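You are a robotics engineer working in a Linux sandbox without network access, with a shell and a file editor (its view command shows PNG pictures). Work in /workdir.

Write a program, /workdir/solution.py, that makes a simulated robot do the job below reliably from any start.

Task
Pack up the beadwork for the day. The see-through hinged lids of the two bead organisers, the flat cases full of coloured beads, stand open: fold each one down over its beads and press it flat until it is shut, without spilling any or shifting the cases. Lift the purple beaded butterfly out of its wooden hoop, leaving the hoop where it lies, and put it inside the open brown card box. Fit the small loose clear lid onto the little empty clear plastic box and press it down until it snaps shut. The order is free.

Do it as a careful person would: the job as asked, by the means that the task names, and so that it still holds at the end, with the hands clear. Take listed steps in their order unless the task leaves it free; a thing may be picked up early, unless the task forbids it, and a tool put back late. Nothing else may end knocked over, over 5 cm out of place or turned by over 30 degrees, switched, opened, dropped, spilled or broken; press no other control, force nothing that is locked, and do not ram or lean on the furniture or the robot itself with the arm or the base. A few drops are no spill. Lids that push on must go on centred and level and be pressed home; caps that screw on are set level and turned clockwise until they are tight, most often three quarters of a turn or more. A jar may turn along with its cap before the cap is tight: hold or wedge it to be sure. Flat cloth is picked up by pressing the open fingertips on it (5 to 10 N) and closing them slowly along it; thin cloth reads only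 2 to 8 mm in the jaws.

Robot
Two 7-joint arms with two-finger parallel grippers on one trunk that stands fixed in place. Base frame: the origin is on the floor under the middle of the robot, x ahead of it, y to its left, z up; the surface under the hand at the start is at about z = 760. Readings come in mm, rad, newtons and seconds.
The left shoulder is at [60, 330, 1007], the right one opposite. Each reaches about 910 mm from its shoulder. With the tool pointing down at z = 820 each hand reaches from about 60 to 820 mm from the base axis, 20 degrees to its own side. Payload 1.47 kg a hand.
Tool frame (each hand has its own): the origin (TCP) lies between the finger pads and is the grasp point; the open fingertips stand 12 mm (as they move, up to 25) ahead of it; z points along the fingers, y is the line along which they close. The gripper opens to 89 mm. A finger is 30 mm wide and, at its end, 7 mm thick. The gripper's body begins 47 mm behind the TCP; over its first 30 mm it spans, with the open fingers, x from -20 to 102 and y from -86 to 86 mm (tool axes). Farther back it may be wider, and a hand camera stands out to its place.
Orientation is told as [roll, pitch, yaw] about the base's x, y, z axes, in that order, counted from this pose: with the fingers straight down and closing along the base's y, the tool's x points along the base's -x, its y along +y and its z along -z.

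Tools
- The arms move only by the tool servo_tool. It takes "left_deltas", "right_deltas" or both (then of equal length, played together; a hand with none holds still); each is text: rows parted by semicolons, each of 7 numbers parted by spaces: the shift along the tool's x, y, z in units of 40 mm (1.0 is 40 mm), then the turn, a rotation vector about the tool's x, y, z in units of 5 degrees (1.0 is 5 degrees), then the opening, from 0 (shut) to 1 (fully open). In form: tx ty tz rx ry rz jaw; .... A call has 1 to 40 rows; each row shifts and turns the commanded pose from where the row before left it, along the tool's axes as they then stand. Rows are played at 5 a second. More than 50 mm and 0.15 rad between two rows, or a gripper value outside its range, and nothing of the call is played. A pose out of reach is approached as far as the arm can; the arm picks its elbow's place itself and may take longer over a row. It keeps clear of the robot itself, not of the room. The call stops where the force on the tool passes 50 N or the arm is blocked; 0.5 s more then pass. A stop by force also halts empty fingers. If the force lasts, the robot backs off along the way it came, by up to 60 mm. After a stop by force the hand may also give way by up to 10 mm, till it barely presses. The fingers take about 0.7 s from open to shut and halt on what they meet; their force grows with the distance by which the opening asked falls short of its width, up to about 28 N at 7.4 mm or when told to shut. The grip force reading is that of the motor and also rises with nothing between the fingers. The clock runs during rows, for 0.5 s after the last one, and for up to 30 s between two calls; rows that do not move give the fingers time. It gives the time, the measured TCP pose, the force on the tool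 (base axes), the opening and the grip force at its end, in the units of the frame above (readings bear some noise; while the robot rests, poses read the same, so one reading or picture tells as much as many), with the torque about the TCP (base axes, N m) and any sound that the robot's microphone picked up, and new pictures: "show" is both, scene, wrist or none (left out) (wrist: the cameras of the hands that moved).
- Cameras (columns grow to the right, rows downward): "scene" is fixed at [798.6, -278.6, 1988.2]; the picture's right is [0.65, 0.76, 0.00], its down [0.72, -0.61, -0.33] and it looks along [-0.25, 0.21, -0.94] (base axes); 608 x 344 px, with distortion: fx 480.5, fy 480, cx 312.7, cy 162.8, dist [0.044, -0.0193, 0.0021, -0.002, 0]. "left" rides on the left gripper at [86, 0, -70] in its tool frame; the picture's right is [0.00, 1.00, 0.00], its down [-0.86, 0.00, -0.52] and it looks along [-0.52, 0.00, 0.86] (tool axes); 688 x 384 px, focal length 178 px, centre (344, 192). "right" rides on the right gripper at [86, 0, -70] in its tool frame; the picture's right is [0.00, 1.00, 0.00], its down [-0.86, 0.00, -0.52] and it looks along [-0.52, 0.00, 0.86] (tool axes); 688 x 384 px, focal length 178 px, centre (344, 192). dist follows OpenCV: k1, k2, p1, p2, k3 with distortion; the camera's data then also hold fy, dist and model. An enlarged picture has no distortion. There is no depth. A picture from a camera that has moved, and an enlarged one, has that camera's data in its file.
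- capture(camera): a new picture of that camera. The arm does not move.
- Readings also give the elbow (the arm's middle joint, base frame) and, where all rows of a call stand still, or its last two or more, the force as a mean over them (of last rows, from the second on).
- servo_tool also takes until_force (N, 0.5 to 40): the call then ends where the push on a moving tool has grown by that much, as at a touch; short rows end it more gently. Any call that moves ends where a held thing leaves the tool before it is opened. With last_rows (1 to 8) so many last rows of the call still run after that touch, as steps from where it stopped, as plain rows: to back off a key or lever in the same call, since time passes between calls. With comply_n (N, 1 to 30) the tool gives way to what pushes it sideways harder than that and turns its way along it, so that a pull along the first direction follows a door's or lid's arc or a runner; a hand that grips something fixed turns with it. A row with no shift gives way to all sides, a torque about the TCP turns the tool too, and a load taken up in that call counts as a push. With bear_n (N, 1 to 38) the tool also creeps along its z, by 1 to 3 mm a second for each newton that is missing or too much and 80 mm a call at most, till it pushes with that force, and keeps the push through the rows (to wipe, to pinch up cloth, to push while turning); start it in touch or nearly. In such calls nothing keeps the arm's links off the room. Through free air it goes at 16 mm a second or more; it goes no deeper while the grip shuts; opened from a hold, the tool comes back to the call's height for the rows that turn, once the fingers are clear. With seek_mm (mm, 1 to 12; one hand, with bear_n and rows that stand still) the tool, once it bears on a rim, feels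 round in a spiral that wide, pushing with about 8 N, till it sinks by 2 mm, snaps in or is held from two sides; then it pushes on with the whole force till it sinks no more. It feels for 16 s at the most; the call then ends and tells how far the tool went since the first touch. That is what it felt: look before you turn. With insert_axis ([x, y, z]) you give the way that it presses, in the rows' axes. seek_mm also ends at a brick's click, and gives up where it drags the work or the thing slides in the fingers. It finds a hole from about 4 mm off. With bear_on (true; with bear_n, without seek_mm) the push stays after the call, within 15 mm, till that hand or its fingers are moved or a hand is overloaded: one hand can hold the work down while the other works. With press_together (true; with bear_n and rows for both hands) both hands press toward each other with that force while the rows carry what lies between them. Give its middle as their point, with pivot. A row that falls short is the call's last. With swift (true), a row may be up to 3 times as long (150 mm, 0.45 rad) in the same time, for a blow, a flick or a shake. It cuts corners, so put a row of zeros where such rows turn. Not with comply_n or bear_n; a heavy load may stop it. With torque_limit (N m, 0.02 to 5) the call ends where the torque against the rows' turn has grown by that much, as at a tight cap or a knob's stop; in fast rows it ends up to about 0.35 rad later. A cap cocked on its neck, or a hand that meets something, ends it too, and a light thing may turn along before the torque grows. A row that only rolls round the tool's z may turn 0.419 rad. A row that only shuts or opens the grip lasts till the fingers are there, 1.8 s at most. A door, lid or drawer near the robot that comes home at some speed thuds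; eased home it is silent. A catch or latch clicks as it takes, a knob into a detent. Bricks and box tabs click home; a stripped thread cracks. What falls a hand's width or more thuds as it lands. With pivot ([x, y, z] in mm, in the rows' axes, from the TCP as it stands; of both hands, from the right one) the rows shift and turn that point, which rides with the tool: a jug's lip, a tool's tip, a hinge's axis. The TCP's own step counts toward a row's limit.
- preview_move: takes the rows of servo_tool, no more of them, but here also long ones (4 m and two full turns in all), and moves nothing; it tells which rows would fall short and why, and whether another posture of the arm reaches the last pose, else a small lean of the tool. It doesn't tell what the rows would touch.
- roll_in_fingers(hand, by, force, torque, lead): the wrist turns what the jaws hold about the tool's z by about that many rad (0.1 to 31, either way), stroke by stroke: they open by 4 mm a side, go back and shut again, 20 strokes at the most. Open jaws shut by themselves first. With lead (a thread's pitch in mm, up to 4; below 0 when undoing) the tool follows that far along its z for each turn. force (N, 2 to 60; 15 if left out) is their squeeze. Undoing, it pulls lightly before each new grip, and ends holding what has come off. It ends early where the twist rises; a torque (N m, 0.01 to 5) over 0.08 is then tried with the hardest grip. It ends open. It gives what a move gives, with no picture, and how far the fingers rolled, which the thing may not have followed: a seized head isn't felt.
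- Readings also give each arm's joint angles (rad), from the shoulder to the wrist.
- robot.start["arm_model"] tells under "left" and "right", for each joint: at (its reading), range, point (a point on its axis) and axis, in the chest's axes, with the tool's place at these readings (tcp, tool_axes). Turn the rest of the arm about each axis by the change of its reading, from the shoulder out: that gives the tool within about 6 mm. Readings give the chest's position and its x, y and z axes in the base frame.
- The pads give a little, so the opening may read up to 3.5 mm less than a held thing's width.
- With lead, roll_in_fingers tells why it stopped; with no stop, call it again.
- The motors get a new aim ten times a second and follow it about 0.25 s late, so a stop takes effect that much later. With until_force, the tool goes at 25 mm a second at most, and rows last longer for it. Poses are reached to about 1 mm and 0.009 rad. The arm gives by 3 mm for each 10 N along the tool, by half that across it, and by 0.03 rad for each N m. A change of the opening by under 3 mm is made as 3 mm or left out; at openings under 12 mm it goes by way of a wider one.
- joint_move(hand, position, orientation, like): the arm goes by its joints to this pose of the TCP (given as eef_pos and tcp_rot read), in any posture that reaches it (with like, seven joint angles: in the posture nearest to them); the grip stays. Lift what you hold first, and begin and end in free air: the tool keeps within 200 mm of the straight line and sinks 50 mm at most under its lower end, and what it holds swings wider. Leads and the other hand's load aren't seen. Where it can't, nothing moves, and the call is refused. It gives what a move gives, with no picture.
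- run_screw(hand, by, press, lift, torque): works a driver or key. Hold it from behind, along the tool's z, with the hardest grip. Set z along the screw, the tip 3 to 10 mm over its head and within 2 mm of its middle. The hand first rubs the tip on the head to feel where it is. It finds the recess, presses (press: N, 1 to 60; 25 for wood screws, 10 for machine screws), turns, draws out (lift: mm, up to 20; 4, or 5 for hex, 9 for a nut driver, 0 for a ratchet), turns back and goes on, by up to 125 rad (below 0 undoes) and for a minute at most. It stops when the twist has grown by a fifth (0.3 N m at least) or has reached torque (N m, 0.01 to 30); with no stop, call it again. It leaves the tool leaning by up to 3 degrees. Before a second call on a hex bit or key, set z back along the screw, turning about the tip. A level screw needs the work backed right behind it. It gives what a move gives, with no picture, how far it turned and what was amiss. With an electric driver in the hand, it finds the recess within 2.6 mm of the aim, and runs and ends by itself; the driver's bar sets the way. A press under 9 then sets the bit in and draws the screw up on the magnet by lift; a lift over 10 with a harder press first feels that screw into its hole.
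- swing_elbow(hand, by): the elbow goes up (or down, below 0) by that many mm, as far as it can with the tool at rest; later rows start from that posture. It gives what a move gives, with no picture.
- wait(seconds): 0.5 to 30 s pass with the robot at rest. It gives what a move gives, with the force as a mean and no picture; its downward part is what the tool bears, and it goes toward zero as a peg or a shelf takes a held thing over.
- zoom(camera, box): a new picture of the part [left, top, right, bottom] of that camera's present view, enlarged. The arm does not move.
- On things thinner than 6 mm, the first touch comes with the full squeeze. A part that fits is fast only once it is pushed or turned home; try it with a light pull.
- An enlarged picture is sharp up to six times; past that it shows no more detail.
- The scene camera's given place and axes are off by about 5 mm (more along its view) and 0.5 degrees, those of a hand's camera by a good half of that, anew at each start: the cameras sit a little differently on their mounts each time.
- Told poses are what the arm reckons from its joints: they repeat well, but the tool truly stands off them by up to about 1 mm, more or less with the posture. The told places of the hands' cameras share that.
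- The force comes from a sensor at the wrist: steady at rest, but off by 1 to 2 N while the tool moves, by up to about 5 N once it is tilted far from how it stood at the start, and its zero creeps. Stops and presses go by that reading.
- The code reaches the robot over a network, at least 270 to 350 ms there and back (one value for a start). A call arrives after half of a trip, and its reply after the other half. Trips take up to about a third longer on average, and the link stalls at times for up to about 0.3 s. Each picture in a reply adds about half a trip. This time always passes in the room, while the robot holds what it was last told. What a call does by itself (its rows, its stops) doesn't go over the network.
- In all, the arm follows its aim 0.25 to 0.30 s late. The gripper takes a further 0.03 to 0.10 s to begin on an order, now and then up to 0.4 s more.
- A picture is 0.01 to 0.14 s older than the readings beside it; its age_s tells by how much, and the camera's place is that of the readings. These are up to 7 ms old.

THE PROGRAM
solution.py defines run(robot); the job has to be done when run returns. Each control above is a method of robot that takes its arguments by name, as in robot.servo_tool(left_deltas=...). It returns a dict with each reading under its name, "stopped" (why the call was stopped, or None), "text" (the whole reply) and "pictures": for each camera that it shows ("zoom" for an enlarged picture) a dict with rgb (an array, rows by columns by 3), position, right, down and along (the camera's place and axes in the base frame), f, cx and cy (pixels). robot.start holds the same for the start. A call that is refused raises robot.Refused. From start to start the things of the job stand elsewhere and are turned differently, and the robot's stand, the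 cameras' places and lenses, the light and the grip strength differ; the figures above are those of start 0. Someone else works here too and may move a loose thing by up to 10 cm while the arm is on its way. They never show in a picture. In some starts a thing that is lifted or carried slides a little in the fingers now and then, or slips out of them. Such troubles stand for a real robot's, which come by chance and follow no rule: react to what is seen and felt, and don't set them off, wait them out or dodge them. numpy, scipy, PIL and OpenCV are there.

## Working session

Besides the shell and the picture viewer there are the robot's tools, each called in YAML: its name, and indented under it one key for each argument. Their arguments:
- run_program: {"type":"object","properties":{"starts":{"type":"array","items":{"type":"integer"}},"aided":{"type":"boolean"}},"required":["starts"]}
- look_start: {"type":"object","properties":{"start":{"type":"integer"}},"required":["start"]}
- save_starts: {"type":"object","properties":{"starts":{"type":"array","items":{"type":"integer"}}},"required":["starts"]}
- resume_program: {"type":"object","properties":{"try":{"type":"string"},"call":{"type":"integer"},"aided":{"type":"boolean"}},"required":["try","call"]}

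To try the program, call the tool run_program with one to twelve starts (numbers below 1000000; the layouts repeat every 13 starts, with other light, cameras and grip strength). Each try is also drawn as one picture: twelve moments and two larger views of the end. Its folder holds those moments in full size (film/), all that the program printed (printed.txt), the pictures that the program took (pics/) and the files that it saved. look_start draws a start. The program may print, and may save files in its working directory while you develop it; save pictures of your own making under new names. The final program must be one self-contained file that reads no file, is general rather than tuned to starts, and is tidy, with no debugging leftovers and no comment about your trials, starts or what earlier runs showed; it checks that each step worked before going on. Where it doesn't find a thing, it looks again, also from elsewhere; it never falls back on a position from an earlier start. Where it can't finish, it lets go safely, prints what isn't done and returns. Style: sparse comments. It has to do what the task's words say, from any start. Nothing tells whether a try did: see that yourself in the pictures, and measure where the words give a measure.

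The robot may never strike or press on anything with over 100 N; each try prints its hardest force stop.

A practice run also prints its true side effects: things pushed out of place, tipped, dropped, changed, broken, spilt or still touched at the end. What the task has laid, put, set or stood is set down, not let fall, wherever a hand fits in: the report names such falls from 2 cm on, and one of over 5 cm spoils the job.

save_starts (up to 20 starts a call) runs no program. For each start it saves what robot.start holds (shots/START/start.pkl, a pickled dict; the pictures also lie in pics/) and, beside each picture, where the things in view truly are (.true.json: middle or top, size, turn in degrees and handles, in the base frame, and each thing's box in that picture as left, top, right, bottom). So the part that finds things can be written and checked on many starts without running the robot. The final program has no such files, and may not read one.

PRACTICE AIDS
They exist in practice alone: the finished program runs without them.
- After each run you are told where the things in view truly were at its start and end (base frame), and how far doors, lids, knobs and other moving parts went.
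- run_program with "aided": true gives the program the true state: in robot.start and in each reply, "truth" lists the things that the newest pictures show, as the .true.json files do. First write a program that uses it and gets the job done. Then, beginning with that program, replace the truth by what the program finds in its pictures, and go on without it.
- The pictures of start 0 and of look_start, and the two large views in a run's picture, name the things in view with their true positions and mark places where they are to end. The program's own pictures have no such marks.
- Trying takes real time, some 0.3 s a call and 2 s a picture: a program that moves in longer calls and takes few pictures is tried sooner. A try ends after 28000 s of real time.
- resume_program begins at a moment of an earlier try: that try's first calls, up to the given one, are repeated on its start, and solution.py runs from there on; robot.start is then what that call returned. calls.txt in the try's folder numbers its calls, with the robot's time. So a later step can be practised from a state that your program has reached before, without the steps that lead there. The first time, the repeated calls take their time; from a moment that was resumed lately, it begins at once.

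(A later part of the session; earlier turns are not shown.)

```bash
cd /workdir; mkdir -p dev; cat > dev/summ.py <<'E'
import pickle,json,sys,numpy as np
for i in range(20):
    s=pickle.load(open(f'shots/{i}/start.pkl','rb'))
    T={}
    for c in ['scene','left','right']:
        for t in json.load(open(f'shots/{i}/pics/000_{c}.true.json'))['things']:
            T[t['name']+('_top' if 'top' in t else '')]=t
    print('---',i,s['left_eef_pos'],s['left_tcp_rot'],s['right_eef_pos'],s['right_tcp_rot'],s['chest position'], s['pictures']['scene']['position'],s['pictures']['scene']['f'])
    for k,t in T.items():
        if any(w in k for w in ['organiser','butterfly','findings','hoop']) or k=='brown gift box':
            print('  ',k,{a:b for a,b in t.items() if a not in('name','box','moves','shut_open')})
    if i<2: print(T.keys())
E
python3 dev/summ.py
```

```text
--- 0 [363.4, 147.0, 1095.3] [0.0, 0.0, 0.002] [454.7, -662.4, 1092.5] [0.0, 0.0, 0.0] [0.2, -0.1, 1006.9] [ 798.6 -278.6 1988.2] 480.5
   cut bead organiser lid {'centre': [709.0, -113.0, 831.0], 'handles': [[708.0, -107.0, 883.0]], 'axis': [0.73, -0.69, 0.0], 'pivot': [713.0, -109.0, 781.0], 'now': 91.0}
   seed bead organiser lid {'centre': [676.0, 189.0, 846.0], 'handles': [[647.0, 151.0, 913.0]], 'axis': [-0.68, -0.73, 0.0], 'pivot': [680.0, 185.0, 781.0], 'now': 91.0}
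   beaded felt butterfly {'centre': [828.0, 15.0, 777.0], 'size': [121.0, 126.0, 25.0], 'yaw': -90.0, 'tilt': 0, 'foot_top_z': [764.0, 789.0]}
   small findings box {'centre': [306.0, 87.0, 769.0], 'size': [50.0, 40.0, 18.0], 'yaw': 149.0, 'tilt': 0, 'foot_top_z': [760.0, 778.0]}
   brown gift box {'centre': [312.0, 259.0, 777.0], 'size': [150.0, 130.0, 35.0], 'yaw': 69.0, 'tilt': 0, 'foot_top_z': [760.0, 795.0]}
dict_keys(['cut bead organiser lid', 'seed bead organiser lid', 'beaded felt butterfly', 'brown gift box_top', 'small findings box', 'spray bottle trigger', 'spray bottle', 'brown gift box lid', 'brown gift box', 'rubber stamp', 'iron heat dial', 'order card', 'ink pad lid', 'hand vacuum power button', 'iron', 'ink pad'])
--- 1 [353.2, 169.7, 1103.7] [0.0, 0.0, 0.0] [359.3, -154.3, 1134.2] [0.0, 0.0, 0.002] [0.1, 0.0, 1007.0] [ 588.9  230.8 1820.7] 463.2
   cut bead organiser lid {'centre': [659.0, -113.0, 831.0], 'handles': [[658.0, -107.0, 883.0]], 'axis': [0.73, -0.69, 0.0], 'pivot': [663.0, -109.0, 781.0], 'now': 91.0}
   seed bead organiser lid {'centre': [626.0, 189.0, 846.0], 'handles': [[597.0, 152.0, 913.0]], 'axis': [-0.68, -0.73, 0.0], 'pivot': [630.0, 185.0, 781.0], 'now': 91.0}
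   beaded felt butterfly {'centre': [778.0, 15.0, 777.0], 'size': [121.0, 126.0, 25.0], 'yaw': -90.0, 'tilt': 0, 'foot_top_z': [764.0, 789.0]}
   small findings box {'centre': [335.0, -69.0, 769.0], 'size': [50.0, 40.0, 18.0], 'yaw': -35.0, 'tilt': 0, 'foot_top_z': [760.0, 778.0]}
   brown gift box {'centre': [302.0, 291.0, 777.0], 'size': [150.0, 130.0, 35.0], 'yaw': -11.0, 'tilt': 0, 'foot_top_z': [760.0, 795.0]}
   small findings box lid {'centre': [430.0, -160.0, 763.0], 'size': [53.0, 43.0, 5.0], 'yaw': -90.0, 'tilt': 0, 'foot_top_z': [760.0, 765.0]}
dict_keys(['cut bead organiser lid', 'seed bead organiser lid', 'beaded felt butterfly', 'brown gift box_top', 'small findings box', 'brown gift box', 'small findings box lid', "tailor's chalk"])
--- 2 [414.4, 206.5, 1088.4] [0.0, 0.0, 0.0] [375.2, -111.2, 1065.4] [0.0, 0.0, 0.0] [-0.0, -0.1, 1007.0] [ 614.6 -136.6 1762.5] 480.5
   cut bead organiser lid {'centre': [659.0, -63.0, 831.0], 'handles': [[658.0, -57.0, 883.0]], 'axis': [0.73, -0.69, 0.0], 'pivot': [663.0, -59.0, 781.0], 'now': 91.0}
   seed bead organiser lid {'centre': [626.0, 239.0, 846.0], 'handles': [[597.0, 201.0, 913.0]], 'axis': [-0.68, -0.73, 0.0], 'pivot': [630.0, 235.0, 781.0], 'now': 91.0}
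   beaded felt butterfly {'centre': [778.0, 65.0, 777.0], 'size': [121.0, 126.0, 25.0], 'yaw': -90.0, 'tilt': 0, 'foot_top_z': [764.0, 789.0]}
   small findings box {'centre': [336.0, -181.0, 769.0], 'size': [50.0, 40.0, 18.0], 'yaw': -19.0, 'tilt': 0, 'foot_top_z': [760.0, 778.0]}
   small findings box lid {'centre': [430.0, -110.0, 763.0], 'size': [53.0, 43.0, 5.0], 'yaw': -90.0, 'tilt': 0, 'foot_top_z': [760.0, 765.0]}
   brown gift box {'centre': [377.0, 292.0, 777.0], 'size': [150.0, 130.0, 35.0], 'yaw': -80.0, 'tilt': 0, 'foot_top_z': [760.0, 795.0]}
   seed bead organiser {'centre': [679.0, 190.0, 775.0], 'size': [187.0, 128.0, 21.0], 'yaw': 47.0, 'tilt': 0, 'foot_top_z': [764.0, 785.0]}
   cut bead organiser {'centre': [698.0, -22.0, 775.0], 'size': [246.0, 98.0, 21.0], 'yaw': 137.0, 'tilt': 0, 'foot_top_z': [764.0, 785.0]}
--- 3 [364.3, 143.3, 1151.8] [0.0, 0.0, -0.002] [416.2, -202.9, 1067.0] [0.0, 0.0, 0.0] [-0.0, 0.0, 1007.0] [ 406.7  -15.6 1791.6] 449.1
   cut bead organiser lid {'centre': [709.0, -163.0, 831.0], 'handles': [[708.0, -157.0, 883.0]], 'axis': [0.73, -0.69, 0.0], 'pivot': [713.0, -159.0, 781.0], 'now': 91.0}
   seed bead organiser lid {'centre': [676.0, 139.0, 846.0], 'handles': [[647.0, 101.0, 913.0]], 'axis': [-0.68, -0.73, 0.0], 'pivot': [680.0, 135.0, 781.0], 'now': 91.0}
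   beaded felt butterfly {'centre': [828.0, -35.0, 777.0], 'size': [121.0, 126.0, 25.0], 'yaw': -90.0, 'tilt': 0, 'foot_top_z': [764.0, 789.0]}
   small findings box {'centre': [288.0, -244.0, 769.0], 'size': [50.0, 40.0, 18.0], 'yaw': 39.0, 'tilt': 0, 'foot_top_z': [760.0, 778.0]}
   small findings box lid {'centre': [480.0, -210.0, 763.0], 'size': [53.0, 43.0, 5.0], 'yaw': -90.0, 'tilt': 0, 'foot_top_z': [760.0, 765.0]}
   brown gift box {'centre': [408.0, 25.0, 777.0], 'size': [150.0, 130.0, 35.0], 'yaw': 169.0, 'tilt': 0, 'foot_top_z': [760.0, 795.0]}
--- 4 [365.2, 142.1, 1121.5] [0.0, 0.0, -0.002] [432.3, -164.1, 1064.8] [0.0, 0.0, 0.0] [-0.0, -0.0, 1007.0] [ 754.8  102.3 1775.5] 366.1
   cut bead organiser lid {'centre': [659.0, -113.0, 831.0], 'handles': [[658.0, -107.0, 883.0]], 'axis': [0.73, -0.69, 0.0], 'pivot': [663.0, -109.0, 781.0], 'now': 91.0}
   seed bead organiser lid {'centre': [626.0, 189.0, 846.0], 'handles': [[597.0, 151.0, 913.0]], 'axis': [-0.68, -0.73, 0.0], 'pivot': [630.0, 185.0, 781.0], 'now': 91.0}
   beaded felt butterfly {'centre': [778.0, 15.0, 777.0], 'size': [121.0, 126.0, 25.0], 'yaw': -90.0, 'tilt': 0, 'foot_top_z': [764.0, 789.0]}
   small findings box {'centre': [329.0, -144.0, 769.0], 'size': [50.0, 40.0, 18.0], 'yaw': -176.0, 'tilt': 0, 'foot_top_z': [760.0, 778.0]}
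   small findings box lid {'centre': [430.0, -160.0, 763.0], 'size': [53.0, 43.0, 5.0], 'yaw': -90.0, 'tilt': 0, 'foot_top_z': [760.0, 765.0]}
   brown gift box {'centre': [272.0, 135.0, 777.0], 'size': [150.0, 130.0, 35.0], 'yaw': 109.0, 'tilt': 0, 'foot_top_z': [760.0, 795.0]}
   cut bead organiser {'centre': [698.0, -72.0, 775.0], 'size': [246.0, 98.0, 21.0], 'yaw': 137.0, 'tilt': 0, 'foot_top_z': [764.0, 785.0]}
--- 5 [420.9, 190.9, 1074.0] [0.002, 0.002, -0.002] [441.9, -677.3, 1022.3] [0.0, 0.0, 0.0] [-0.2, 0.0, 1007.0] [ 371.6  -12.5 1856.1] 365.4
   cut bead organiser lid {'centre': [659.0, -113.0, 831.0], 'handles': [[658.0, -107.0, 883.0]], 'axis': [0.73, -0.69, 0.0], 'pivot': [663.0, -109.0, 781.0], 'now': 91.0}
   seed bead organiser lid {'centre': [626.0, 189.0, 846.0], 'handles': [[597.0, 151.0, 913.0]], 'axis': [-0.68, -0.73, 0.0], 'pivot': [630.0, 185.0, 781.0], 'now': 91.0}
   beaded felt butterfly {'centre': [778.0, 15.0, 777.0], 'size': [121.0, 126.0, 25.0], 'yaw': -90.0, 'tilt': 0, 'foot_top_z': [764.0, 789.0]}
   small findings box {'centre': [378.0, 173.0, 769.0], 'size': [50.0, 40.0, 18.0], 'yaw': 138.0, 'tilt': 0, 'foot_top_z': [760.0, 778.0]}
--- 6 [362.1, 150.8, 1127.8] [-0.002, 0.0, 0.003] [370.4, -126.8, 1142.5] [0.0, 0.0, -0.002] [-0.2, -0.0, 1007.0] [ 591.   232.5 1826.8] 464.3
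   cut bead organiser lid {'centre': [659.0, -113.0, 831.0], 'handles': [[658.0, -107.0, 883.0]], 'axis': [0.73, -0.69, 0.0], 'pivot': [663.0, -109.0, 781.0], 'now': 91.0}
   seed bead organiser lid {'centre': [626.0, 189.0, 846.0], 'handles': [[597.0, 151.0, 913.0]], 'axis': [-0.68, -0.73, 0.0], 'pivot': [630.0, 185.0, 781.0], 'now': 91.0}
   beaded felt butterfly {'centre': [778.0, 15.0, 777.0], 'size': [121.0, 126.0, 25.0], 'yaw': -90.0, 'tilt': 0, 'foot_top_z': [764.0, 789.0]}
   small findings box {'centre': [343.0, 26.0, 769.0], 'size': [50.0, 40.0, 18.0], 'yaw': 66.0, 'tilt': 0, 'foot_top_z': [760.0, 778.0]}
   small findings box lid {'centre': [430.0, -160.0, 763.0], 'size': [53.0, 43.0, 5.0], 'yaw': -90.0, 'tilt': 0, 'foot_top_z': [760.0, 765.0]}
   brown gift box {'centre': [344.0, 301.0, 777.0], 'size': [150.0, 130.0, 35.0], 'yaw': 30.0, 'tilt': 0, 'foot_top_z': [760.0, 795.0]}
--- 7 [390.1, 249.2, 1065.8] [0.0, 0.002, 0.0] [443.3, -132.4, 1051.4] [-0.002, 0.0, 0.0] [-0.0, 0.2, 1006.8] [ 535.5  412.3 1802. ] 450.7
   cut bead organiser lid {'centre': [659.0, -63.0, 831.0], 'handles': [[658.0, -57.0, 883.0]], 'axis': [0.73, -0.69, 0.0], 'pivot': [663.0, -59.0, 781.0], 'now': 91.0}
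   seed bead organiser lid {'centre': [626.0, 239.0, 846.0], 'handles': [[597.0, 202.0, 913.0]], 'axis': [-0.68, -0.73, 0.0], 'pivot': [630.0, 235.0, 781.0], 'now': 91.0}
   beaded felt butterfly {'centre': [778.0, 65.0, 777.0], 'size': [121.0, 126.0, 25.0], 'yaw': -90.0, 'tilt': 0, 'foot_top_z': [764.0, 789.0]}
   small findings box {'centre': [345.0, -226.0, 769.0], 'size': [50.0, 40.0, 18.0], 'yaw': -172.0, 'tilt': 0, 'foot_top_z': [760.0, 778.0]}
   small findings box lid {'centre': [430.0, -110.0, 763.0], 'size': [53.0, 43.0, 5.0], 'yaw': -90.0, 'tilt': 0, 'foot_top_z': [760.0, 765.0]}
   brown gift box {'centre': [315.0, 328.0, 777.0], 'size': [150.0, 130.0, 35.0], 'yaw': -166.0, 'tilt': 0, 'foot_top_z': [760.0, 795.0]}
   cut bead organiser {'centre': [698.0, -22.0, 775.0], 'size': [246.0, 98.0, 21.0], 'yaw': 137.0, 'tilt': 0, 'foot_top_z': [764.0, 785.0]}
   seed bead organiser {'centre': [679.0, 190.0, 775.0], 'size': [187.0, 128.0, 21.0], 'yaw': 47.0, 'tilt': 0, 'foot_top_z': [764.0, 785.0]}
--- 8 [399.9, 232.9, 1050.7] [0.0, -0.002, 0.0] [367.4, -135.3, 1080.4] [0.0, 0.0, 0.0] [-0.1, 0.0, 1007.1] [ 784.8  242.1 1765.3] 379.0
   cut bead organiser lid {'centre': [659.0, -63.0, 831.0], 'handles': [[658.0, -57.0, 883.0]], 'axis': [0.73, -0.69, 0.0], 'pivot': [663.0, -59.0, 781.0], 'now': 91.0}
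   seed bead organiser lid {'centre': [626.0, 239.0, 846.0], 'handles': [[597.0, 201.0, 913.0]], 'axis': [-0.68, -0.73, 0.0], 'pivot': [630.0, 235.0, 781.0], 'now': 91.0}
   beaded felt butterfly {'centre': [778.0, 65.0, 777.0], 'size': [121.0, 126.0, 25.0], 'yaw': -90.0, 'tilt': 0, 'foot_top_z': [764.0, 789.0]}
   small findings box {'centre': [246.0, -23.0, 769.0], 'size': [50.0, 40.0, 18.0], 'yaw': 45.0, 'tilt': 0, 'foot_top_z': [760.0, 778.0]}
   brown gift box {'centre': [363.0, 282.0, 777.0], 'size': [150.0, 130.0, 35.0], 'yaw': -126.0, 'tilt': 0, 'foot_top_z': [760.0, 795.0]}
   small findings box lid {'centre': [430.0, -110.0, 763.0], 'size': [53.0, 43.0, 5.0], 'yaw': -90.0, 'tilt': 0, 'foot_top_z': [760.0, 765.0]}
   seed bead organiser {'centre': [679.0, 190.0, 775.0], 'size': [187.0, 128.0, 21.0], 'yaw': 47.0, 'tilt': 0, 'foot_top_z': [764.0, 785.0]}
--- 9 [427.4, 176.8, 1048.7] [0.0, 0.002, 0.0] [438.6, -148.0, 1060.9] [0.0, 0.0, 0.0] [-0.0, 0.0, 1007.1] [ 607.   347.4 2144.8] 480.5
   cut bead organiser lid {'centre': [659.0, -113.0, 831.0], 'handles': [[658.0, -107.0, 883.0]], 'axis': [0.73, -0.69, 0.0], 'pivot': [663.0, -109.0, 781.0], 'now': 91.0}
   seed bead organiser lid {'centre': [626.0, 189.0, 846.0], 'handles': [[597.0, 152.0, 913.0]], 'axis': [-0.68, -0.73, 0.0], 'pivot': [630.0, 185.0, 781.0], 'now': 91.0}
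   beaded felt butterfly {'centre': [778.0, 15.0, 777.0], 'size': [121.0, 126.0, 25.0], 'yaw': -90.0, 'tilt': 0, 'foot_top_z': [764.0, 789.0]}
   small findings box {'centre': [234.0, -58.0, 769.0], 'size': [50.0, 40.0, 18.0], 'yaw': 59.0, 'tilt': 0, 'foot_top_z': [760.0, 778.0]}
   small findings box lid {'centre': [430.0, -160.0, 763.0], 'size': [53.0, 43.0, 5.0], 'yaw': -90.0, 'tilt': 0, 'foot_top_z': [760.0, 765.0]}
   brown gift box {'centre': [306.0, 295.0, 777.0], 'size': [150.0, 130.0, 35.0], 'yaw': 177.0, 'tilt': 0, 'foot_top_z': [760.0, 795.0]}
   seed bead organiser {'centre': [679.0, 140.0, 775.0], 'size': [187.0, 128.0, 21.0], 'yaw': 47.0, 'tilt': 0, 'foot_top_z': [764.0, 785.0]}
   cut bead organiser {'centre': [698.0, -72.0, 775.0], 'size': [246.0, 98.0, 21.0], 'yaw': 137.0, 'tilt': 0, 'foot_top_z': [764.0, 785.0]}
--- 10 [377.0, 106.1, 1084.3] [0.0, 0.0, 0.0] [405.9, -222.1, 1100.6] [-0.002, 0.0, 0.0] [0.1, 0.0, 1007.0] [ 555.6 -179.3 1776.4] 480.5
   cut bead organiser lid {'centre': [659.0, -163.0, 831.0], 'handles': [[658.0, -157.0, 883.0]], 'axis': [0.73, -0.69, 0.0], 'pivot': [663.0, -159.0, 781.0], 'now': 91.0}
   seed bead organiser lid {'centre': [626.0, 139.0, 846.0], 'handles': [[597.0, 101.0, 913.0]], 'axis': [-0.68, -0.73, 0.0], 'pivot': [630.0, 135.0, 781.0], 'now': 91.0}
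   beaded felt butterfly {'centre': [778.0, -35.0, 777.0], 'size': [121.0, 126.0, 25.0], 'yaw': -90.0, 'tilt': 0, 'foot_top_z': [764.0, 789.0]}
   small findings box {'centre': [212.0, -161.0, 769.0], 'size': [50.0, 40.0, 18.0], 'yaw': 104.0, 'tilt': 0, 'foot_top_z': [760.0, 778.0]}
   brown gift box {'centre': [322.0, 100.0, 777.0], 'size': [150.0, 130.0, 35.0], 'yaw': -176.0, 'tilt': 0, 'foot_top_z': [760.0, 795.0]}
   small findings box lid {'centre': [430.0, -210.0, 763.0], 'size': [53.0, 43.0, 5.0], 'yaw': -90.0, 'tilt': 0, 'foot_top_z': [760.0, 765.0]}
   seed bead organiser {'centre': [679.0, 90.0, 775.0], 'size': [187.0, 128.0, 21.0], 'yaw': 47.0, 'tilt': 0, 'foot_top_z': [764.0, 785.0]}
--- 11 [376.6, 106.9, 1147.3] [0.0, 0.0, 0.0] [420.8, -192.9, 1083.8] [0.0, -0.002, 0.0] [0.0, -0.0, 1006.9] [ 756.2  436.7 2092.7] 480.5
   cut bead organiser lid {'centre': [709.0, -163.0, 831.0], 'handles': [[708.0, -157.0, 883.0]], 'axis': [0.73, -0.69, 0.0], 'pivot': [713.0, -159.0, 781.0], 'now': 91.0}
   seed bead organiser lid {'centre': [676.0, 139.0, 846.0], 'handles': [[647.0, 101.0, 913.0]], 'axis': [-0.68, -0.73, 0.0], 'pivot': [680.0, 135.0, 781.0], 'now': 91.0}
   beaded felt butterfly {'centre': [828.0, -35.0, 777.0], 'size': [121.0, 126.0, 25.0], 'yaw': -90.0, 'tilt': 0, 'foot_top_z': [764.0, 789.0]}
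   small findings box {'centre': [447.0, -126.0, 769.0], 'size': [50.0, 40.0, 18.0], 'yaw': 90.0, 'tilt': 0, 'foot_top_z': [760.0, 778.0]}
   small findings box lid {'centre': [480.0, -210.0, 763.0], 'size': [53.0, 43.0, 5.0], 'yaw': -90.0, 'tilt': 0, 'foot_top_z': [760.0, 765.0]}
   brown gift box {'centre': [309.0, 129.0, 777.0], 'size': [150.0, 130.0, 35.0], 'yaw': -158.0, 'tilt': 0, 'foot_top_z': [760.0, 795.0]}
--- 12 [352.1, 172.8, 1125.9] [0.0, 0.0, 0.0] [356.5, -162.1, 1100.4] [0.0, 0.0, -0.002] [-0.1, -0.1, 1007.1] [ 552.8  307.4 1792.5] 480.5
   cut bead organiser lid {'centre': [659.0, -113.0, 831.0], 'handles': [[658.0, -107.0, 883.0]], 'axis': [0.73, -0.69, 0.0], 'pivot': [663.0, -109.0, 781.0], 'now': 91.0}
   seed bead organiser lid {'centre': [626.0, 189.0, 846.0], 'handles': [[597.0, 151.0, 913.0]], 'axis': [-0.68, -0.73, 0.0], 'pivot': [630.0, 185.0, 781.0], 'now': 91.0}
   beaded felt butterfly {'centre': [778.0, 15.0, 777.0], 'size': [121.0, 126.0, 25.0], 'yaw': -90.0, 'tilt': 0, 'foot_top_z': [764.0, 789.0]}
   small findings box {'centre': [377.0, -219.0, 769.0], 'size': [50.0, 40.0, 18.0], 'yaw': 34.0, 'tilt': 0, 'foot_top_z': [760.0, 778.0]}
   small findings box lid {'centre': [430.0, -160.0, 763.0], 'size': [53.0, 43.0, 5.0], 'yaw': -90.0, 'tilt': 0, 'foot_top_z': [760.0, 765.0]}
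   brown gift box {'centre': [285.0, 175.0, 777.0], 'size': [150.0, 130.0, 35.0], 'yaw': -151.0, 'tilt': 0, 'foot_top_z': [760.0, 795.0]}
--- 13 [351.3, 172.5, 1132.3] [0.0, 0.0, 0.0] [429.5, -171.9, 1078.5] [0.0, 0.0, 0.0] [-0.0, 0.1, 1007.0] [ 861.7   53.2 1798.5] 356.8
   cut bead organiser lid {'centre': [709.0, -113.0, 831.0], 'handles': [[708.0, -107.0, 883.0]], 'axis': [0.73, -0.69, 0.0], 'pivot': [713.0, -109.0, 781.0], 'now': 91.0}
   seed bead organiser lid {'centre': [676.0, 189.0, 846.0], 'handles': [[647.0, 151.0, 913.0]], 'axis': [-0.68, -0.73, 0.0], 'pivot': [680.0, 185.0, 781.0], 'now': 91.0}
   beaded felt butterfly {'centre': [828.0, 15.0, 777.0], 'size': [121.0, 126.0, 25.0], 'yaw': -90.0, 'tilt': 0, 'foot_top_z': [764.0, 789.0]}
   small findings box {'centre': [306.0, 87.0, 769.0], 'size': [50.0, 40.0, 18.0], 'yaw': 149.0, 'tilt': 0, 'foot_top_z': [760.0, 778.0]}
   small findings box lid {'centre': [480.0, -160.0, 763.0], 'size': [53.0, 43.0, 5.0], 'yaw': -90.0, 'tilt': 0, 'foot_top_z': [760.0, 765.0]}
   brown gift box {'centre': [312.0, 259.0, 777.0], 'size': [150.0, 130.0, 35.0], 'yaw': 69.0, 'tilt': 0, 'foot_top_z': [760.0, 795.0]}
--- 14 [409.9, 215.2, 1082.8] [0.0, 0.0, 0.0] [359.2, -155.9, 1131.3] [0.0, -0.002, 0.002] [-0.0, -0.1, 1006.9] [ 551.   246.4 1819.6] 480.5
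   cut bead organiser lid {'centre': [659.0, -113.0, 831.0], 'handles': [[658.0, -107.0, 883.0]], 'axis': [0.73, -0.69, 0.0], 'pivot': [663.0, -109.0, 781.0], 'now': 91.0}
   seed bead organiser lid {'centre': [626.0, 189.0, 846.0], 'handles': [[597.0, 152.0, 913.0]], 'axis': [-0.68, -0.73, 0.0], 'pivot': [630.0, 185.0, 781.0], 'now': 91.0}
   beaded felt butterfly {'centre': [778.0, 15.0, 777.0], 'size': [121.0, 126.0, 25.0], 'yaw': -90.0, 'tilt': 0, 'foot_top_z': [764.0, 789.0]}
   small findings box {'centre': [335.0, -69.0, 769.0], 'size': [50.0, 40.0, 18.0], 'yaw': -35.0, 'tilt': 0, 'foot_top_z': [760.0, 778.0]}
   brown gift box {'centre': [302.0, 291.0, 777.0], 'size': [150.0, 130.0, 35.0], 'yaw': -11.0, 'tilt': 0, 'foot_top_z': [760.0, 795.0]}
   small findings box lid {'centre': [430.0, -160.0, 763.0], 'size': [53.0, 43.0, 5.0], 'yaw': -90.0, 'tilt': 0, 'foot_top_z': [760.0, 765.0]}
   seed bead organiser {'centre': [679.0, 140.0, 775.0], 'size': [187.0, 128.0, 21.0], 'yaw': 47.0, 'tilt': 0, 'foot_top_z': [764.0, 785.0]}
--- 15 [422.0, 189.9, 1071.3] [0.0, 0.0, 0.0] [425.3, -182.6, 1058.8] [0.0, -0.002, -0.002] [0.1, -0.0, 1007.0] [ 786.7   21.  1749.8] 348.3
   cut bead organiser lid {'centre': [659.0, -63.0, 831.0], 'handles': [[658.0, -57.0, 883.0]], 'axis': [0.73, -0.69, 0.0], 'pivot': [663.0, -59.0, 781.0], 'now': 91.0}
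   seed bead organiser lid {'centre': [626.0, 239.0, 846.0], 'handles': [[597.0, 201.0, 913.0]], 'axis': [-0.68, -0.73, 0.0], 'pivot': [630.0, 235.0, 781.0], 'now': 91.0}
   beaded felt butterfly {'centre': [778.0, 65.0, 777.0], 'size': [121.0, 126.0, 25.0], 'yaw': -90.0, 'tilt': 0, 'foot_top_z': [764.0, 789.0]}
   small findings box {'centre': [336.0, -181.0, 769.0], 'size': [50.0, 40.0, 18.0], 'yaw': -19.0, 'tilt': 0, 'foot_top_z': [760.0, 778.0]}
   small findings box lid {'centre': [430.0, -110.0, 763.0], 'size': [53.0, 43.0, 5.0], 'yaw': -90.0, 'tilt': 0, 'foot_top_z': [760.0, 765.0]}
   brown gift box {'centre': [377.0, 292.0, 777.0], 'size': [150.0, 130.0, 35.0], 'yaw': -80.0, 'tilt': 0, 'foot_top_z': [760.0, 795.0]}
   seed bead organiser {'centre': [679.0, 190.0, 775.0], 'size': [187.0, 128.0, 21.0], 'yaw': 47.0, 'tilt': 0, 'foot_top_z': [764.0, 785.0]}
   cut bead organiser {'centre': [698.0, -22.0, 775.0], 'size': [246.0, 98.0, 21.0], 'yaw': 137.0, 'tilt': 0, 'foot_top_z': [764.0, 785.0]}
--- 16 [364.4, 141.2, 1118.4] [-0.002, 0.003, 0.002] [440.7, -228.5, 1097.5] [0.0, -0.002, 0.0] [-0.1, 0.1, 1007.0] [ 285.2    5.8 1743.4] 401.9
   cut bead organiser lid {'centre': [709.0, -163.0, 831.0], 'handles': [[708.0, -157.0, 883.0]], 'axis': [0.73, -0.69, 0.0], 'pivot': [713.0, -159.0, 781.0], 'now': 91.0}
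   seed bead organiser lid {'centre': [676.0, 139.0, 846.0], 'handles': [[647.0, 101.0, 913.0]], 'axis': [-0.68, -0.73, 0.0], 'pivot': [680.0, 135.0, 781.0], 'now': 91.0}
   beaded felt butterfly {'centre': [828.0, -35.0, 777.0], 'size': [121.0, 126.0, 25.0], 'yaw': -90.0, 'tilt': 0, 'foot_top_z': [764.0, 789.0]}
   small findings box {'centre': [288.0, -244.0, 769.0], 'size': [50.0, 40.0, 18.0], 'yaw': 39.0, 'tilt': 0, 'foot_top_z': [760.0, 778.0]}
   small findings box lid {'centre': [480.0, -210.0, 763.0], 'size': [53.0, 43.0, 5.0], 'yaw': -90.0, 'tilt': 0, 'foot_top_z': [760.0, 765.0]}
   brown gift box {'centre': [408.0, 25.0, 777.0], 'size': [150.0, 130.0, 35.0], 'yaw': 169.0, 'tilt': 0, 'foot_top_z': [760.0, 795.0]}
--- 17 [365.7, 139.3, 1094.3] [0.0, -0.002, -0.001] [359.2, -156.7, 1125.0] [0.0, 0.0, -0.002] [0.2, -0.1, 1007.0] [ 496.7  -67.3 1808.3] 480.5
   cut bead organiser lid {'centre': [659.0, -113.0, 831.0], 'handles': [[658.0, -107.0, 883.0]], 'axis': [0.73, -0.69, 0.0], 'pivot': [663.0, -109.0, 781.0], 'now': 91.0}
   seed bead organiser lid {'centre': [626.0, 189.0, 846.0], 'handles': [[597.0, 152.0, 913.0]], 'axis': [-0.68, -0.73, 0.0], 'pivot': [630.0, 185.0, 781.0], 'now': 91.0}
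   beaded felt butterfly {'centre': [778.0, 15.0, 777.0], 'size': [121.0, 126.0, 25.0], 'yaw': -90.0, 'tilt': 0, 'foot_top_z': [764.0, 789.0]}
   small findings box {'centre': [329.0, -144.0, 769.0], 'size': [50.0, 40.0, 18.0], 'yaw': -176.0, 'tilt': 0, 'foot_top_z': [760.0, 778.0]}
   brown gift box {'centre': [272.0, 135.0, 777.0], 'size': [150.0, 130.0, 35.0], 'yaw': 109.0, 'tilt': 0, 'foot_top_z': [760.0, 795.0]}
   small findings box lid {'centre': [430.0, -160.0, 763.0], 'size': [53.0, 43.0, 5.0], 'yaw': -90.0, 'tilt': 0, 'foot_top_z': [760.0, 765.0]}
   seed bead organiser {'centre': [679.0, 140.0, 775.0], 'size': [187.0, 128.0, 21.0], 'yaw': 47.0, 'tilt': 0, 'foot_top_z': [764.0, 785.0]}
--- 18 [369.1, 128.9, 1091.7] [0.0, 0.0, -0.002] [366.7, -137.8, 1122.8] [0.0, 0.0, -0.002] [-0.1, -0.1, 1007.2] [ 484.1  183.5 1761.3] 480.5
   cut bead organiser lid {'centre': [659.0, -113.0, 831.0], 'handles': [[658.0, -107.0, 883.0]], 'axis': [0.73, -0.69, 0.0], 'pivot': [663.0, -109.0, 781.0], 'now': 91.0}
   seed bead organiser lid {'centre': [626.0, 189.0, 846.0], 'handles': [[597.0, 151.0, 913.0]], 'axis': [-0.68, -0.73, 0.0], 'pivot': [630.0, 185.0, 781.0], 'now': 91.0}
   beaded felt butterfly {'centre': [778.0, 15.0, 777.0], 'size': [121.0, 126.0, 25.0], 'yaw': -90.0, 'tilt': 0, 'foot_top_z': [764.0, 789.0]}
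   small findings box {'centre': [378.0, 173.0, 769.0], 'size': [50.0, 40.0, 18.0], 'yaw': 138.0, 'tilt': 0, 'foot_top_z': [760.0, 778.0]}
   small findings box lid {'centre': [430.0, -160.0, 763.0], 'size': [53.0, 43.0, 5.0], 'yaw': -90.0, 'tilt': 0, 'foot_top_z': [760.0, 765.0]}
   brown gift box {'centre': [288.0, -65.0, 777.0], 'size': [150.0, 130.0, 35.0], 'yaw': 66.0, 'tilt': 0, 'foot_top_z': [760.0, 795.0]}
   seed bead organiser {'centre': [679.0, 140.0, 775.0], 'size': [187.0, 128.0, 21.0], 'yaw': 47.0, 'tilt': 0, 'foot_top_z': [764.0, 785.0]}
--- 19 [343.1, 188.7, 1142.3] [0.0, 0.0, 0.0] [454.8, -662.8, 1063.9] [0.0, 0.0, 0.0] [0.1, -0.1, 1006.9] [ 689.  -328.8 1984.7] 480.5
   cut bead organiser lid {'centre': [659.0, -113.0, 831.0], 'handles': [[658.0, -107.0, 883.0]], 'axis': [0.73, -0.69, 0.0], 'pivot': [663.0, -109.0, 781.0], 'now': 91.0}
   seed bead organiser lid {'centre': [626.0, 189.0, 846.0], 'handles': [[597.0, 152.0, 913.0]], 'axis': [-0.68, -0.73, 0.0], 'pivot': [630.0, 185.0, 781.0], 'now': 91.0}
   beaded felt butterfly {'centre': [778.0, 15.0, 777.0], 'size': [121.0, 126.0, 25.0], 'yaw': -90.0, 'tilt': 0, 'foot_top_z': [764.0, 789.0]}
   small findings box {'centre': [343.0, 26.0, 769.0], 'size': [50.0, 40.0, 18.0], 'yaw': 66.0, 'tilt': 0, 'foot_top_z': [760.0, 778.0]}
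   brown gift box {'centre': [344.0, 301.0, 777.0], 'size': [150.0, 130.0, 35.0], 'yaw': 30.0, 'tilt': 0, 'foot_top_z': [760.0, 795.0]}
```

```bash
cd /workdir; cat > dev/mont.py <<'E'
import pickle,cv2,numpy as np
ims=[]
for i in range(20):
    s=pickle.load(open(f'shots/{i}/start.pkl','rb'))
    im=s['pictures']['scene']['rgb'].copy()
    cv2.putText(im,str(i),(5,25),0,1,(255,0,0),2)
    ims.append(im)
for k in range(0,18,6):
    m=np.vstack([np.hstack(ims[k+2*r:k+2*r+2]) for r in range(3)])
    cv2.imwrite(f'dev/m{k}.png',cv2.resize(m[...,::-1],None,fx=1.4,fy=1.4,interpolation=cv2.INTER_CUBIC))
E
python3 dev/mont.py
```

```text
(no output)
```

View /workdir/dev/m0.png

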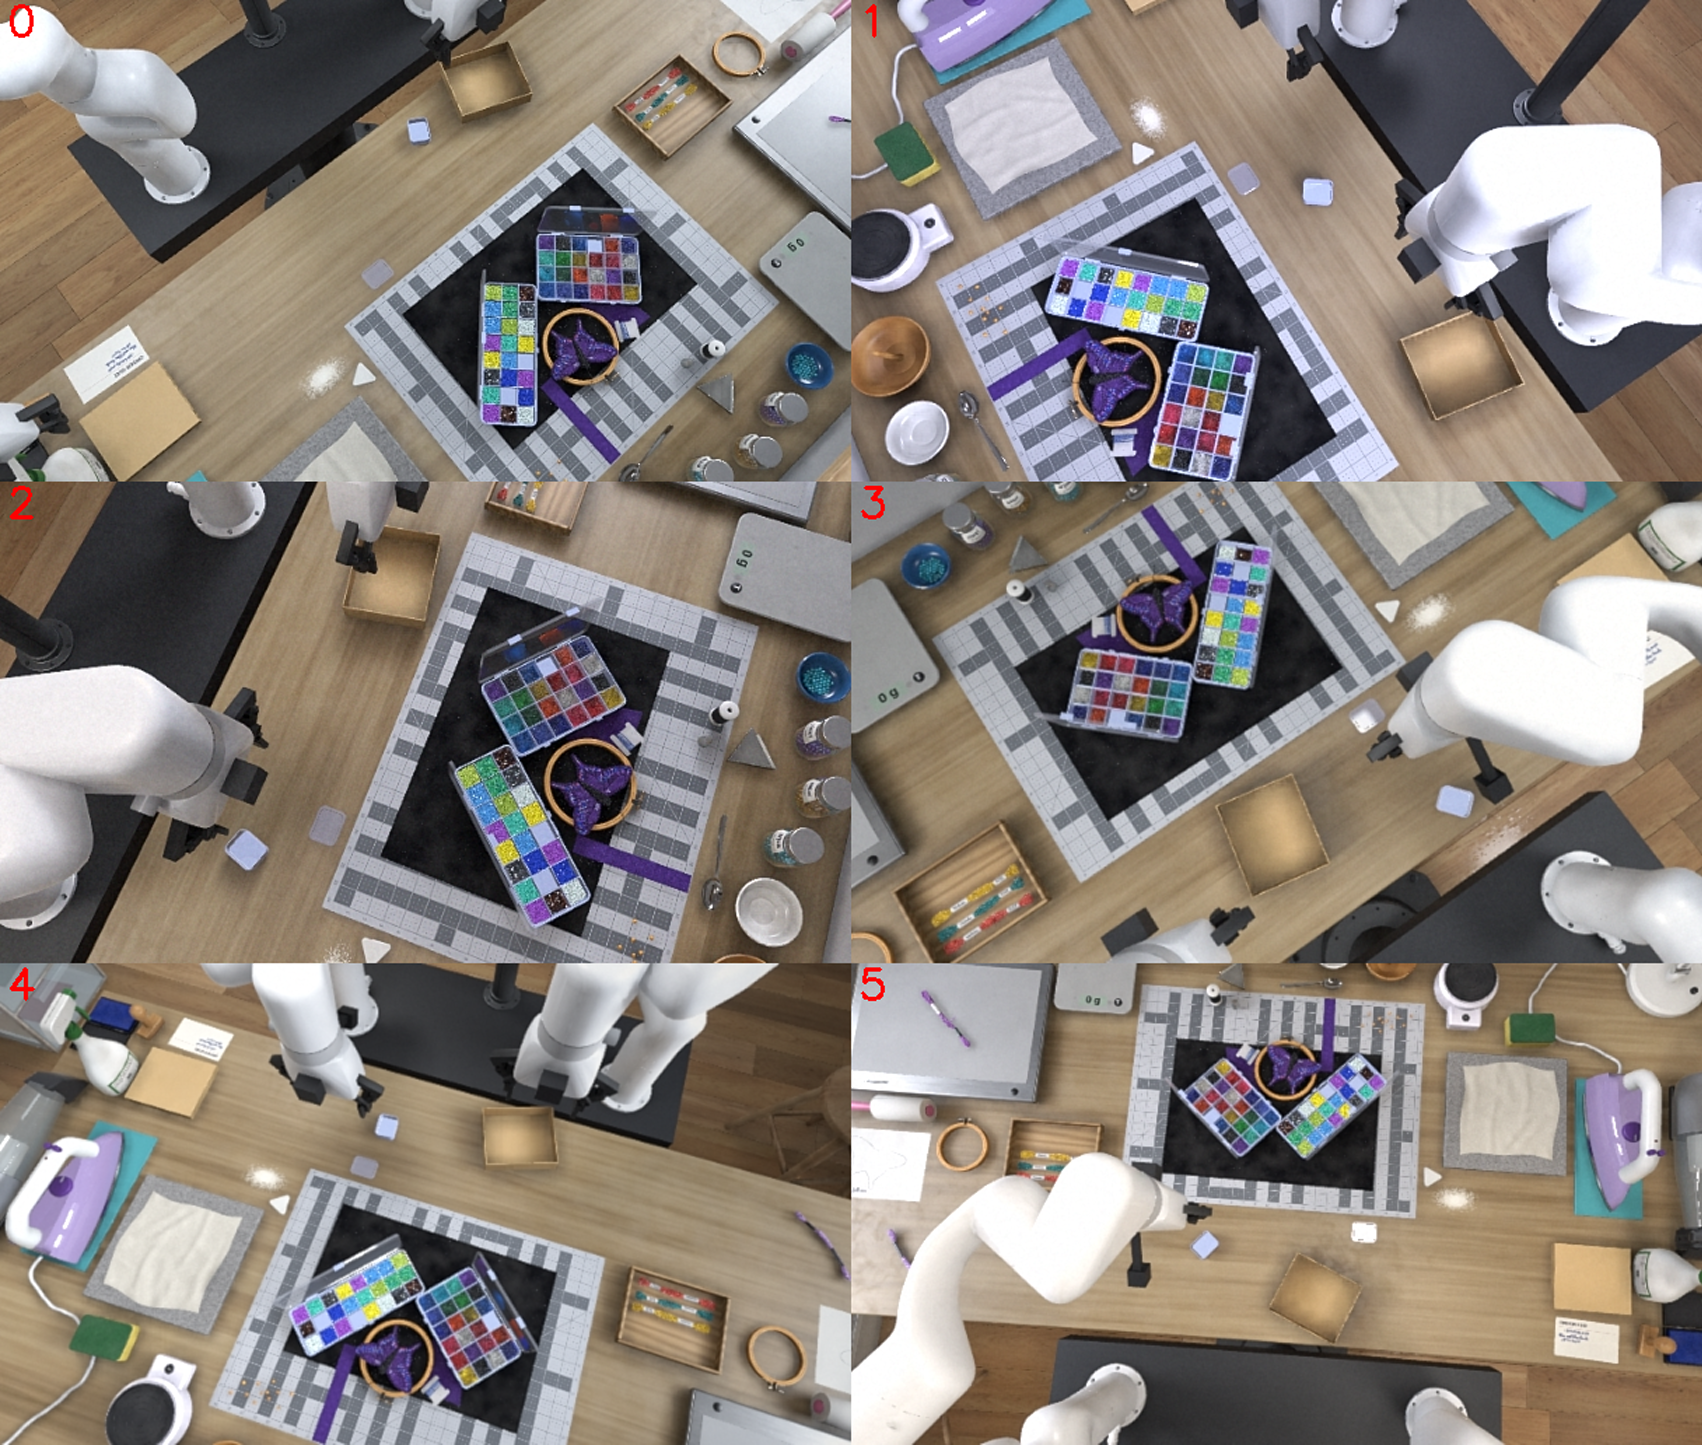

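```bash
cd /workdir; cat > dev/lib0.py <<'E'
import numpy as np, cv2, pickle
from scipy.spatial.transform import Rotation as Rot
R0=np.diag([-1.,1.,-1.])
def rpy2R(r): return Rot.from_euler('xyz',r).as_matrix()@R0
def R2rpy(R): return Rot.from_matrix(R@R0).as_euler('xyz')
def Rz(a): return Rot.from_rotvec([0,0,a]).as_matrix()
def down(yaw,tilt=0.,tdir=0.):
    ax=np.array([np.sin(tdir),-np.cos(tdir),0])
    return Rot.from_rotvec(ax*tilt).as_matrix()@Rz(yaw)@R0
D=np.radians
def project(c,P):
    d=np.atleast_2d(P)-c['position']
    x=d@c['right']/(d@c['along']); y=d@c['down']/(d@c['along'])
    if 'dist' in c and c['dist'] is not None:
        k1,k2,p1,p2,k3=c['dist']; r2=x*x+y*y; k=1+k1*r2+k2*r2*r2+k3*r2**3
        x,y=x*k+2*p1*x*y+p2*(r2+2*x*x),y*k+p1*(r2+2*y*y)+2*p2*x*y
    return np.stack([c['f']*x+c['cx'],c.get('fy',c['f'])*y+c['cy']],-1)
class Arm:
    def __init__(s,robot,side):
        s.r=robot;s.side=side;s.read(robot.start);s.jaw=min(1,s.width/89)
    def read(s,o):
        s.o=o;k=s.side
        s.p=np.array(o[k+'_eef_pos'],float);s.R=rpy2R(o[k+'_tcp_rot']);s.width=o[k+'_width'];s.F=np.array(o[k+'_ft_force']);s.q=np.array(o[k+'_joint angles'])
    def rows(s,way,step=40,astep=0.13):
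        p,R=s.p,s.R;out=[];j0=s.jaw
        for w in way:
            p1=np.array(w[0],float) if w[0] is not None else p;R1=w[1] if w[1] is not None else R;j=w[2] if len(w)>2 and w[2] is not None else j0
            rv=Rot.from_matrix(R.T@R1).as_rotvec()
            n=max(1,int(np.ceil(max(np.linalg.norm(p1-p)/step,np.linalg.norm(rv)/astep))))
            dp=(p1-p)/n;dR=Rot.from_rotvec(rv/n).as_matrix()
            for i in range(n):
                out.append(list(R.T@dp/40)+list(np.degrees(rv/n)/5)+[j]);R=R@dR
            p=p1;R=R1;j0=j
        s.jaw=j0
        return out
    def play(s,rows,**kw):
        for i in range(0,len(rows),40):
            t='; '.join(' '.join('%.5f'%v for v in r) for r in rows[i:i+40])
            o=s.r.servo_tool(**{s.side+'_deltas':t},**kw);s.read(o)
            if o['stopped']: print('STOP',o['stopped']);break
        return o
    def go(s,p=None,R=None,jaw=None,step=40,astep=0.13,**kw):
        return s.play(s.rows([(p,R,jaw)],step,astep),**kw)
    def jm(s,p,R,like=None):
        kw={} if like is None else {'like':list(map(float,like))}
        o=s.r.joint_move(hand=s.side,position=list(map(float,p)),orientation=list(map(float,R2rpy(R))),**kw);s.read(o);return o
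    def st(s,tag=''):
        print(tag,s.side,'t',s.o['time_s'],'p',s.p,'rpy',s.o[s.side+'_tcp_rot'],'w',s.width,'F',s.F,'q',s.q,'gf',s.o[s.side+'_gripper_force'])
def truth(o):
    return {t['name']+('_top' if 'top' in t else ''):t for t in o.get('truth',[])}
def zoom_at(robot,cam,c,P,half,asp=688/384):
    u=project(c,P)[0]
    H,W=c['rgb'].shape[:2]
    b=[max(0,u[0]-half*asp),max(0,u[1]-half),min(W,u[0]+half*asp),min(H,u[1]+half)]
    return robot.zoom(camera=cam,box=[int(round(v)) for v in b])
E
cat > dev/e1.py <<'E'
def run(robot):
    s=robot.start
    print(s.keys())
    L=Arm(robot,'left');Rr=Arm(robot,'right')
    c=s['pictures']['scene']
    for P,h in [([778,65,777],35),([679,190,785],55),([698,-22,785],60),([430,-110,763],20),([336,-181,769],20),([377,292,777],45)]:
        o=zoom_at(robot,'scene',c,P,h)
        z=o['pictures']['zoom'];print({k:(v.shape if k=='rgb' else v) for k,v in z.items()})
    print(o['text'])
    L.st();Rr.st()
    o=L.go(L.p+[0,0,-30]);print(o['text']);print(o.keys())
    o=L.jm([450,250,1000],down(np.pi-0.3));L.st('jm');print(o['text'])
    o=L.go([600,200,1000],down(np.pi-0.3,D(20),-0.3));L.st()
    o=L.go([740,80,930],down(np.pi,D(35),0),show='wrist');L.st()
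    o=L.go([760,65,850],down(np.pi,D(35),0),show='both');L.st()
    c=o['pictures']['left']
    zoom_at(robot,'left',c,[778,65,777],100)
    o=L.go([740,80,1000]);L.st()
    pv=robot.preview_move(left_deltas='5 0 0 0 0 0 1');print(pv)
E
cat dev/lib0.py dev/e1.py > solution.py
```

```text
(no output)
```

run_program:
  starts: [2]
  aided: true

```text
start 2: the program ran to its end; ended at 17 s after 14 calls; force stops 0; side effects: none; picture: runs/002_start2/film.png
truly, at the start (base frame, mm): cut bead organiser lid middle [659.0, -63.0, 831.0], turned to 91.0 degrees (shut 0.0, open 180.0); seed bead organiser lid middle [626.0, 239.0, 846.0], turned to 91.0 degrees (shut 0.0, open 180.0); beaded felt butterfly middle [778.0, 65.0, 777.0], turned -90.0 degrees; brown gift box top [377.0, 292.0, 761.0], turned -80.0 degrees; small findings box middle [336.0, -181.0, 769.0], turned -19.0 degrees; small findings box lid middle [430.0, -110.0, 763.0], turned -90.0 degrees; brown gift box middle [377.0, 292.0, 777.0], turned -80.0 degrees; tailor's chalk middle [562.0, -244.0, 763.0], turned -55.0 degrees; seed bead organiser middle [679.0, 190.0, 775.0], turned 47.0 degrees; black felt sheet middle [674.0, 102.0, 764.0], turned -90.0 degrees; cut bead organiser middle [698.0, -22.0, 775.0], turned 137.0 degrees
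truly, at the end (base frame, mm): cut bead organiser lid middle [659.0, -63.0, 831.0], turned to 91.0 degrees (shut 0.0, open 180.0); seed bead organiser lid middle [626.0, 239.0, 846.0], turned to 91.0 degrees (shut 0.0, open 180.0); beaded felt butterfly middle [778.0, 65.0, 777.0], turned -90.0 degrees; brown gift box top [377.0, 292.0, 761.0], turned -80.0 degrees; small findings box middle [336.0, -181.0, 769.0], turned -19.0 degrees; embroidery hoop inner ring middle [771.0, 82.0, 769.0], turned -93.0 degrees; embroidery hoop outer ring middle [778.0, 81.0, 769.0], turned -93.0 degrees; grid mat middle [708.0, 100.0, 761.0], turned -90.0 degrees; black felt sheet middle [674.0, 102.0, 764.0], turned -90.0 degrees; cut bead organiser middle [698.0, -22.0, 775.0], turned 137.0 degrees; embroidery hoop thumbscrew middle [848.0, 88.0, 769.0], turned to -0.0 degrees (shut 0.0, open 1440.0); purple felt offcut middle [766.0, 175.0, 765.0], turned -90.0 degrees; blue floss bobbin middle [805.0, 168.0, 767.0], turned -30.0 degrees; seed bead organiser middle [679.0, 190.0, 775.0], turned 47.0 degrees; purple felt strip middle [862.0, -7.0, 764.0], its own corners [[777.0, 5.0, 765.0], [777.0, -21.0, 765.0], [947.0, -18.0, 764.0], [947.0, 8.0, 764.0]], 100% lying open; small findings box lid middle [430.0, -110.0, 763.0], turned -90.0 degrees
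truly, parts that move: cut bead organiser lid turns from 0 (shut) to 180 (open) degrees: 91 at the start, 91 to 91 on the way, 91 at the end; seed bead organiser lid turns from 0 (shut) to 180 (open) degrees: 91 at the start, 91 to 91 on the way, 91 at the end; embroidery hoop thumbscrew turns from 0 (shut) to 1440 (open) degrees: -0 at the start, -0 to -0 on the way, -0 at the end
eed bead organiser lid', 'centre': [626.0, 239.0, 846.0], 'handles': [[597.0, 201.0, 913.0]], 'moves': 'turns', 'axis': [-0.68, -0.73, 0.0], 'pivot': [630.0, 235.0, 781.0], 'now': 91.0, 'shut_open': [0.0, 180.0]}, {'name': 'beaded felt butterfly', 'centre': [778.0, 65.0, 777.0], 'size': [121.0, 126.0, 25.0], 'yaw': -90.0, 'tilt': 0, 'foot_top_z': [764.0, 789.0]}, {'name': 'brown gift box', 'top': [377.0, 292.0, 761.0], 'size': [147.0, 127.0], 'yaw': -80.0}, {'name': 'small findings box', 'centre': [336.0, -181.0, 769.0], 'size': [50.0, 40.0, 18.0], 'yaw': -19.0, 'tilt': 0, 'foot_top_z': [760.0, 778.0]}, {'name': 'embroidery hoop inner ring', 'centre': [771.0, 82.0, 769.0], 'size': [127.0, 127.0, 10.0], 'yaw': -93.0, 'tilt': 0, 'foot_top_z': [764.0, 774.0]}, {'name': 'embroidery hoop outer ring', 'centre': [778.0, 81.0, 769.0], 'size': [135.0, 148.0, 10.0], 'yaw': -93.0, 'tilt': 0, 'foot_top_z': [764.0, 774.0]}, {'name': 'grid mat', 'centre': [708.0, 100.0, 761.0], 'size': [635.0, 483.0, 3.0], 'yaw': -90.0, 'tilt': 0, 'foot_top_z': [760.0, 763.0]}, {'name': 'black felt sheet', 'centre': [674.0, 102.0, 764.0], 'size': [461.0, 311.0, 1.0], 'yaw': -90.0, 'tilt': 0, 'foot_top_z': [763.0, 764.0]}, {'name': 'cut bead organiser', 'centre': [698.0, -22.0, 775.0], 'size': [246.0, 98.0, 21.0], 'yaw': 137.0, 'tilt': 0, 'foot_top_z': [764.0, 785.0]}, {'name': 'embroidery hoop thumbscrew', 'centre': [848.0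, 88.0, 769.0], 'handles': [[849.0, 95.0, 769.0]], 'moves': 'turns', 'axis': [-0.05, -1.0, 0.0], 'pivot': [849.0, 95.0, 769.0], 'now': -0.0, 'shut_open': [0.0, 1440.0]}, {'name': 'purple felt offcut', 'centre': [766.0, 175.0, 765.0], 'size': [85.0, 99.0, 2.0], 'yaw': -90.0, 'tilt': 0, 'foot_top_z': [764.0, 766.0]}, {'name': 'blue floss bobbin', 'centre': [805.0, 168.0, 767.0], 'size': [39.0, 39.0, 3.0], 'yaw': -30.0, 'tilt': 0, 'foot_top_z': [766.0, 769.0]}, {'name': 'seed bead organiser', 'centre': [679.0, 190.0, 775.0], 'size': [187.0, 128.0, 21.0], 'yaw': 47.0, 'tilt': 0, 'foot_top_z': [764.0, 785.0]}, {'name': 'purple felt strip', 'centre': [862.0, -7.0, 764.0], 'corners': [[947.0, -18.0, 764.0], [947.0, 8.0, 764.0], [777.0, 5.0, 765.0], [777.0, -21.0, 765.0]], 'top_z': 765.0, 'own_corners': [[777.0, 5.0, 765.0], [777.0, -21.0, 765.0], [947.0, -18.0, 764.0], [947.0, 8.0, 764.0]], 'lies_open': 1.0}, {'name': 'small findings box lid', 'centre': [430.0, -110.0, 763.0], 'size': [53.0, 43.0, 5.0], 'yaw': -90.0, 'tilt': 0, 'foot_top_z': [760.0, 765.0]}], 'pictures': {}}
```

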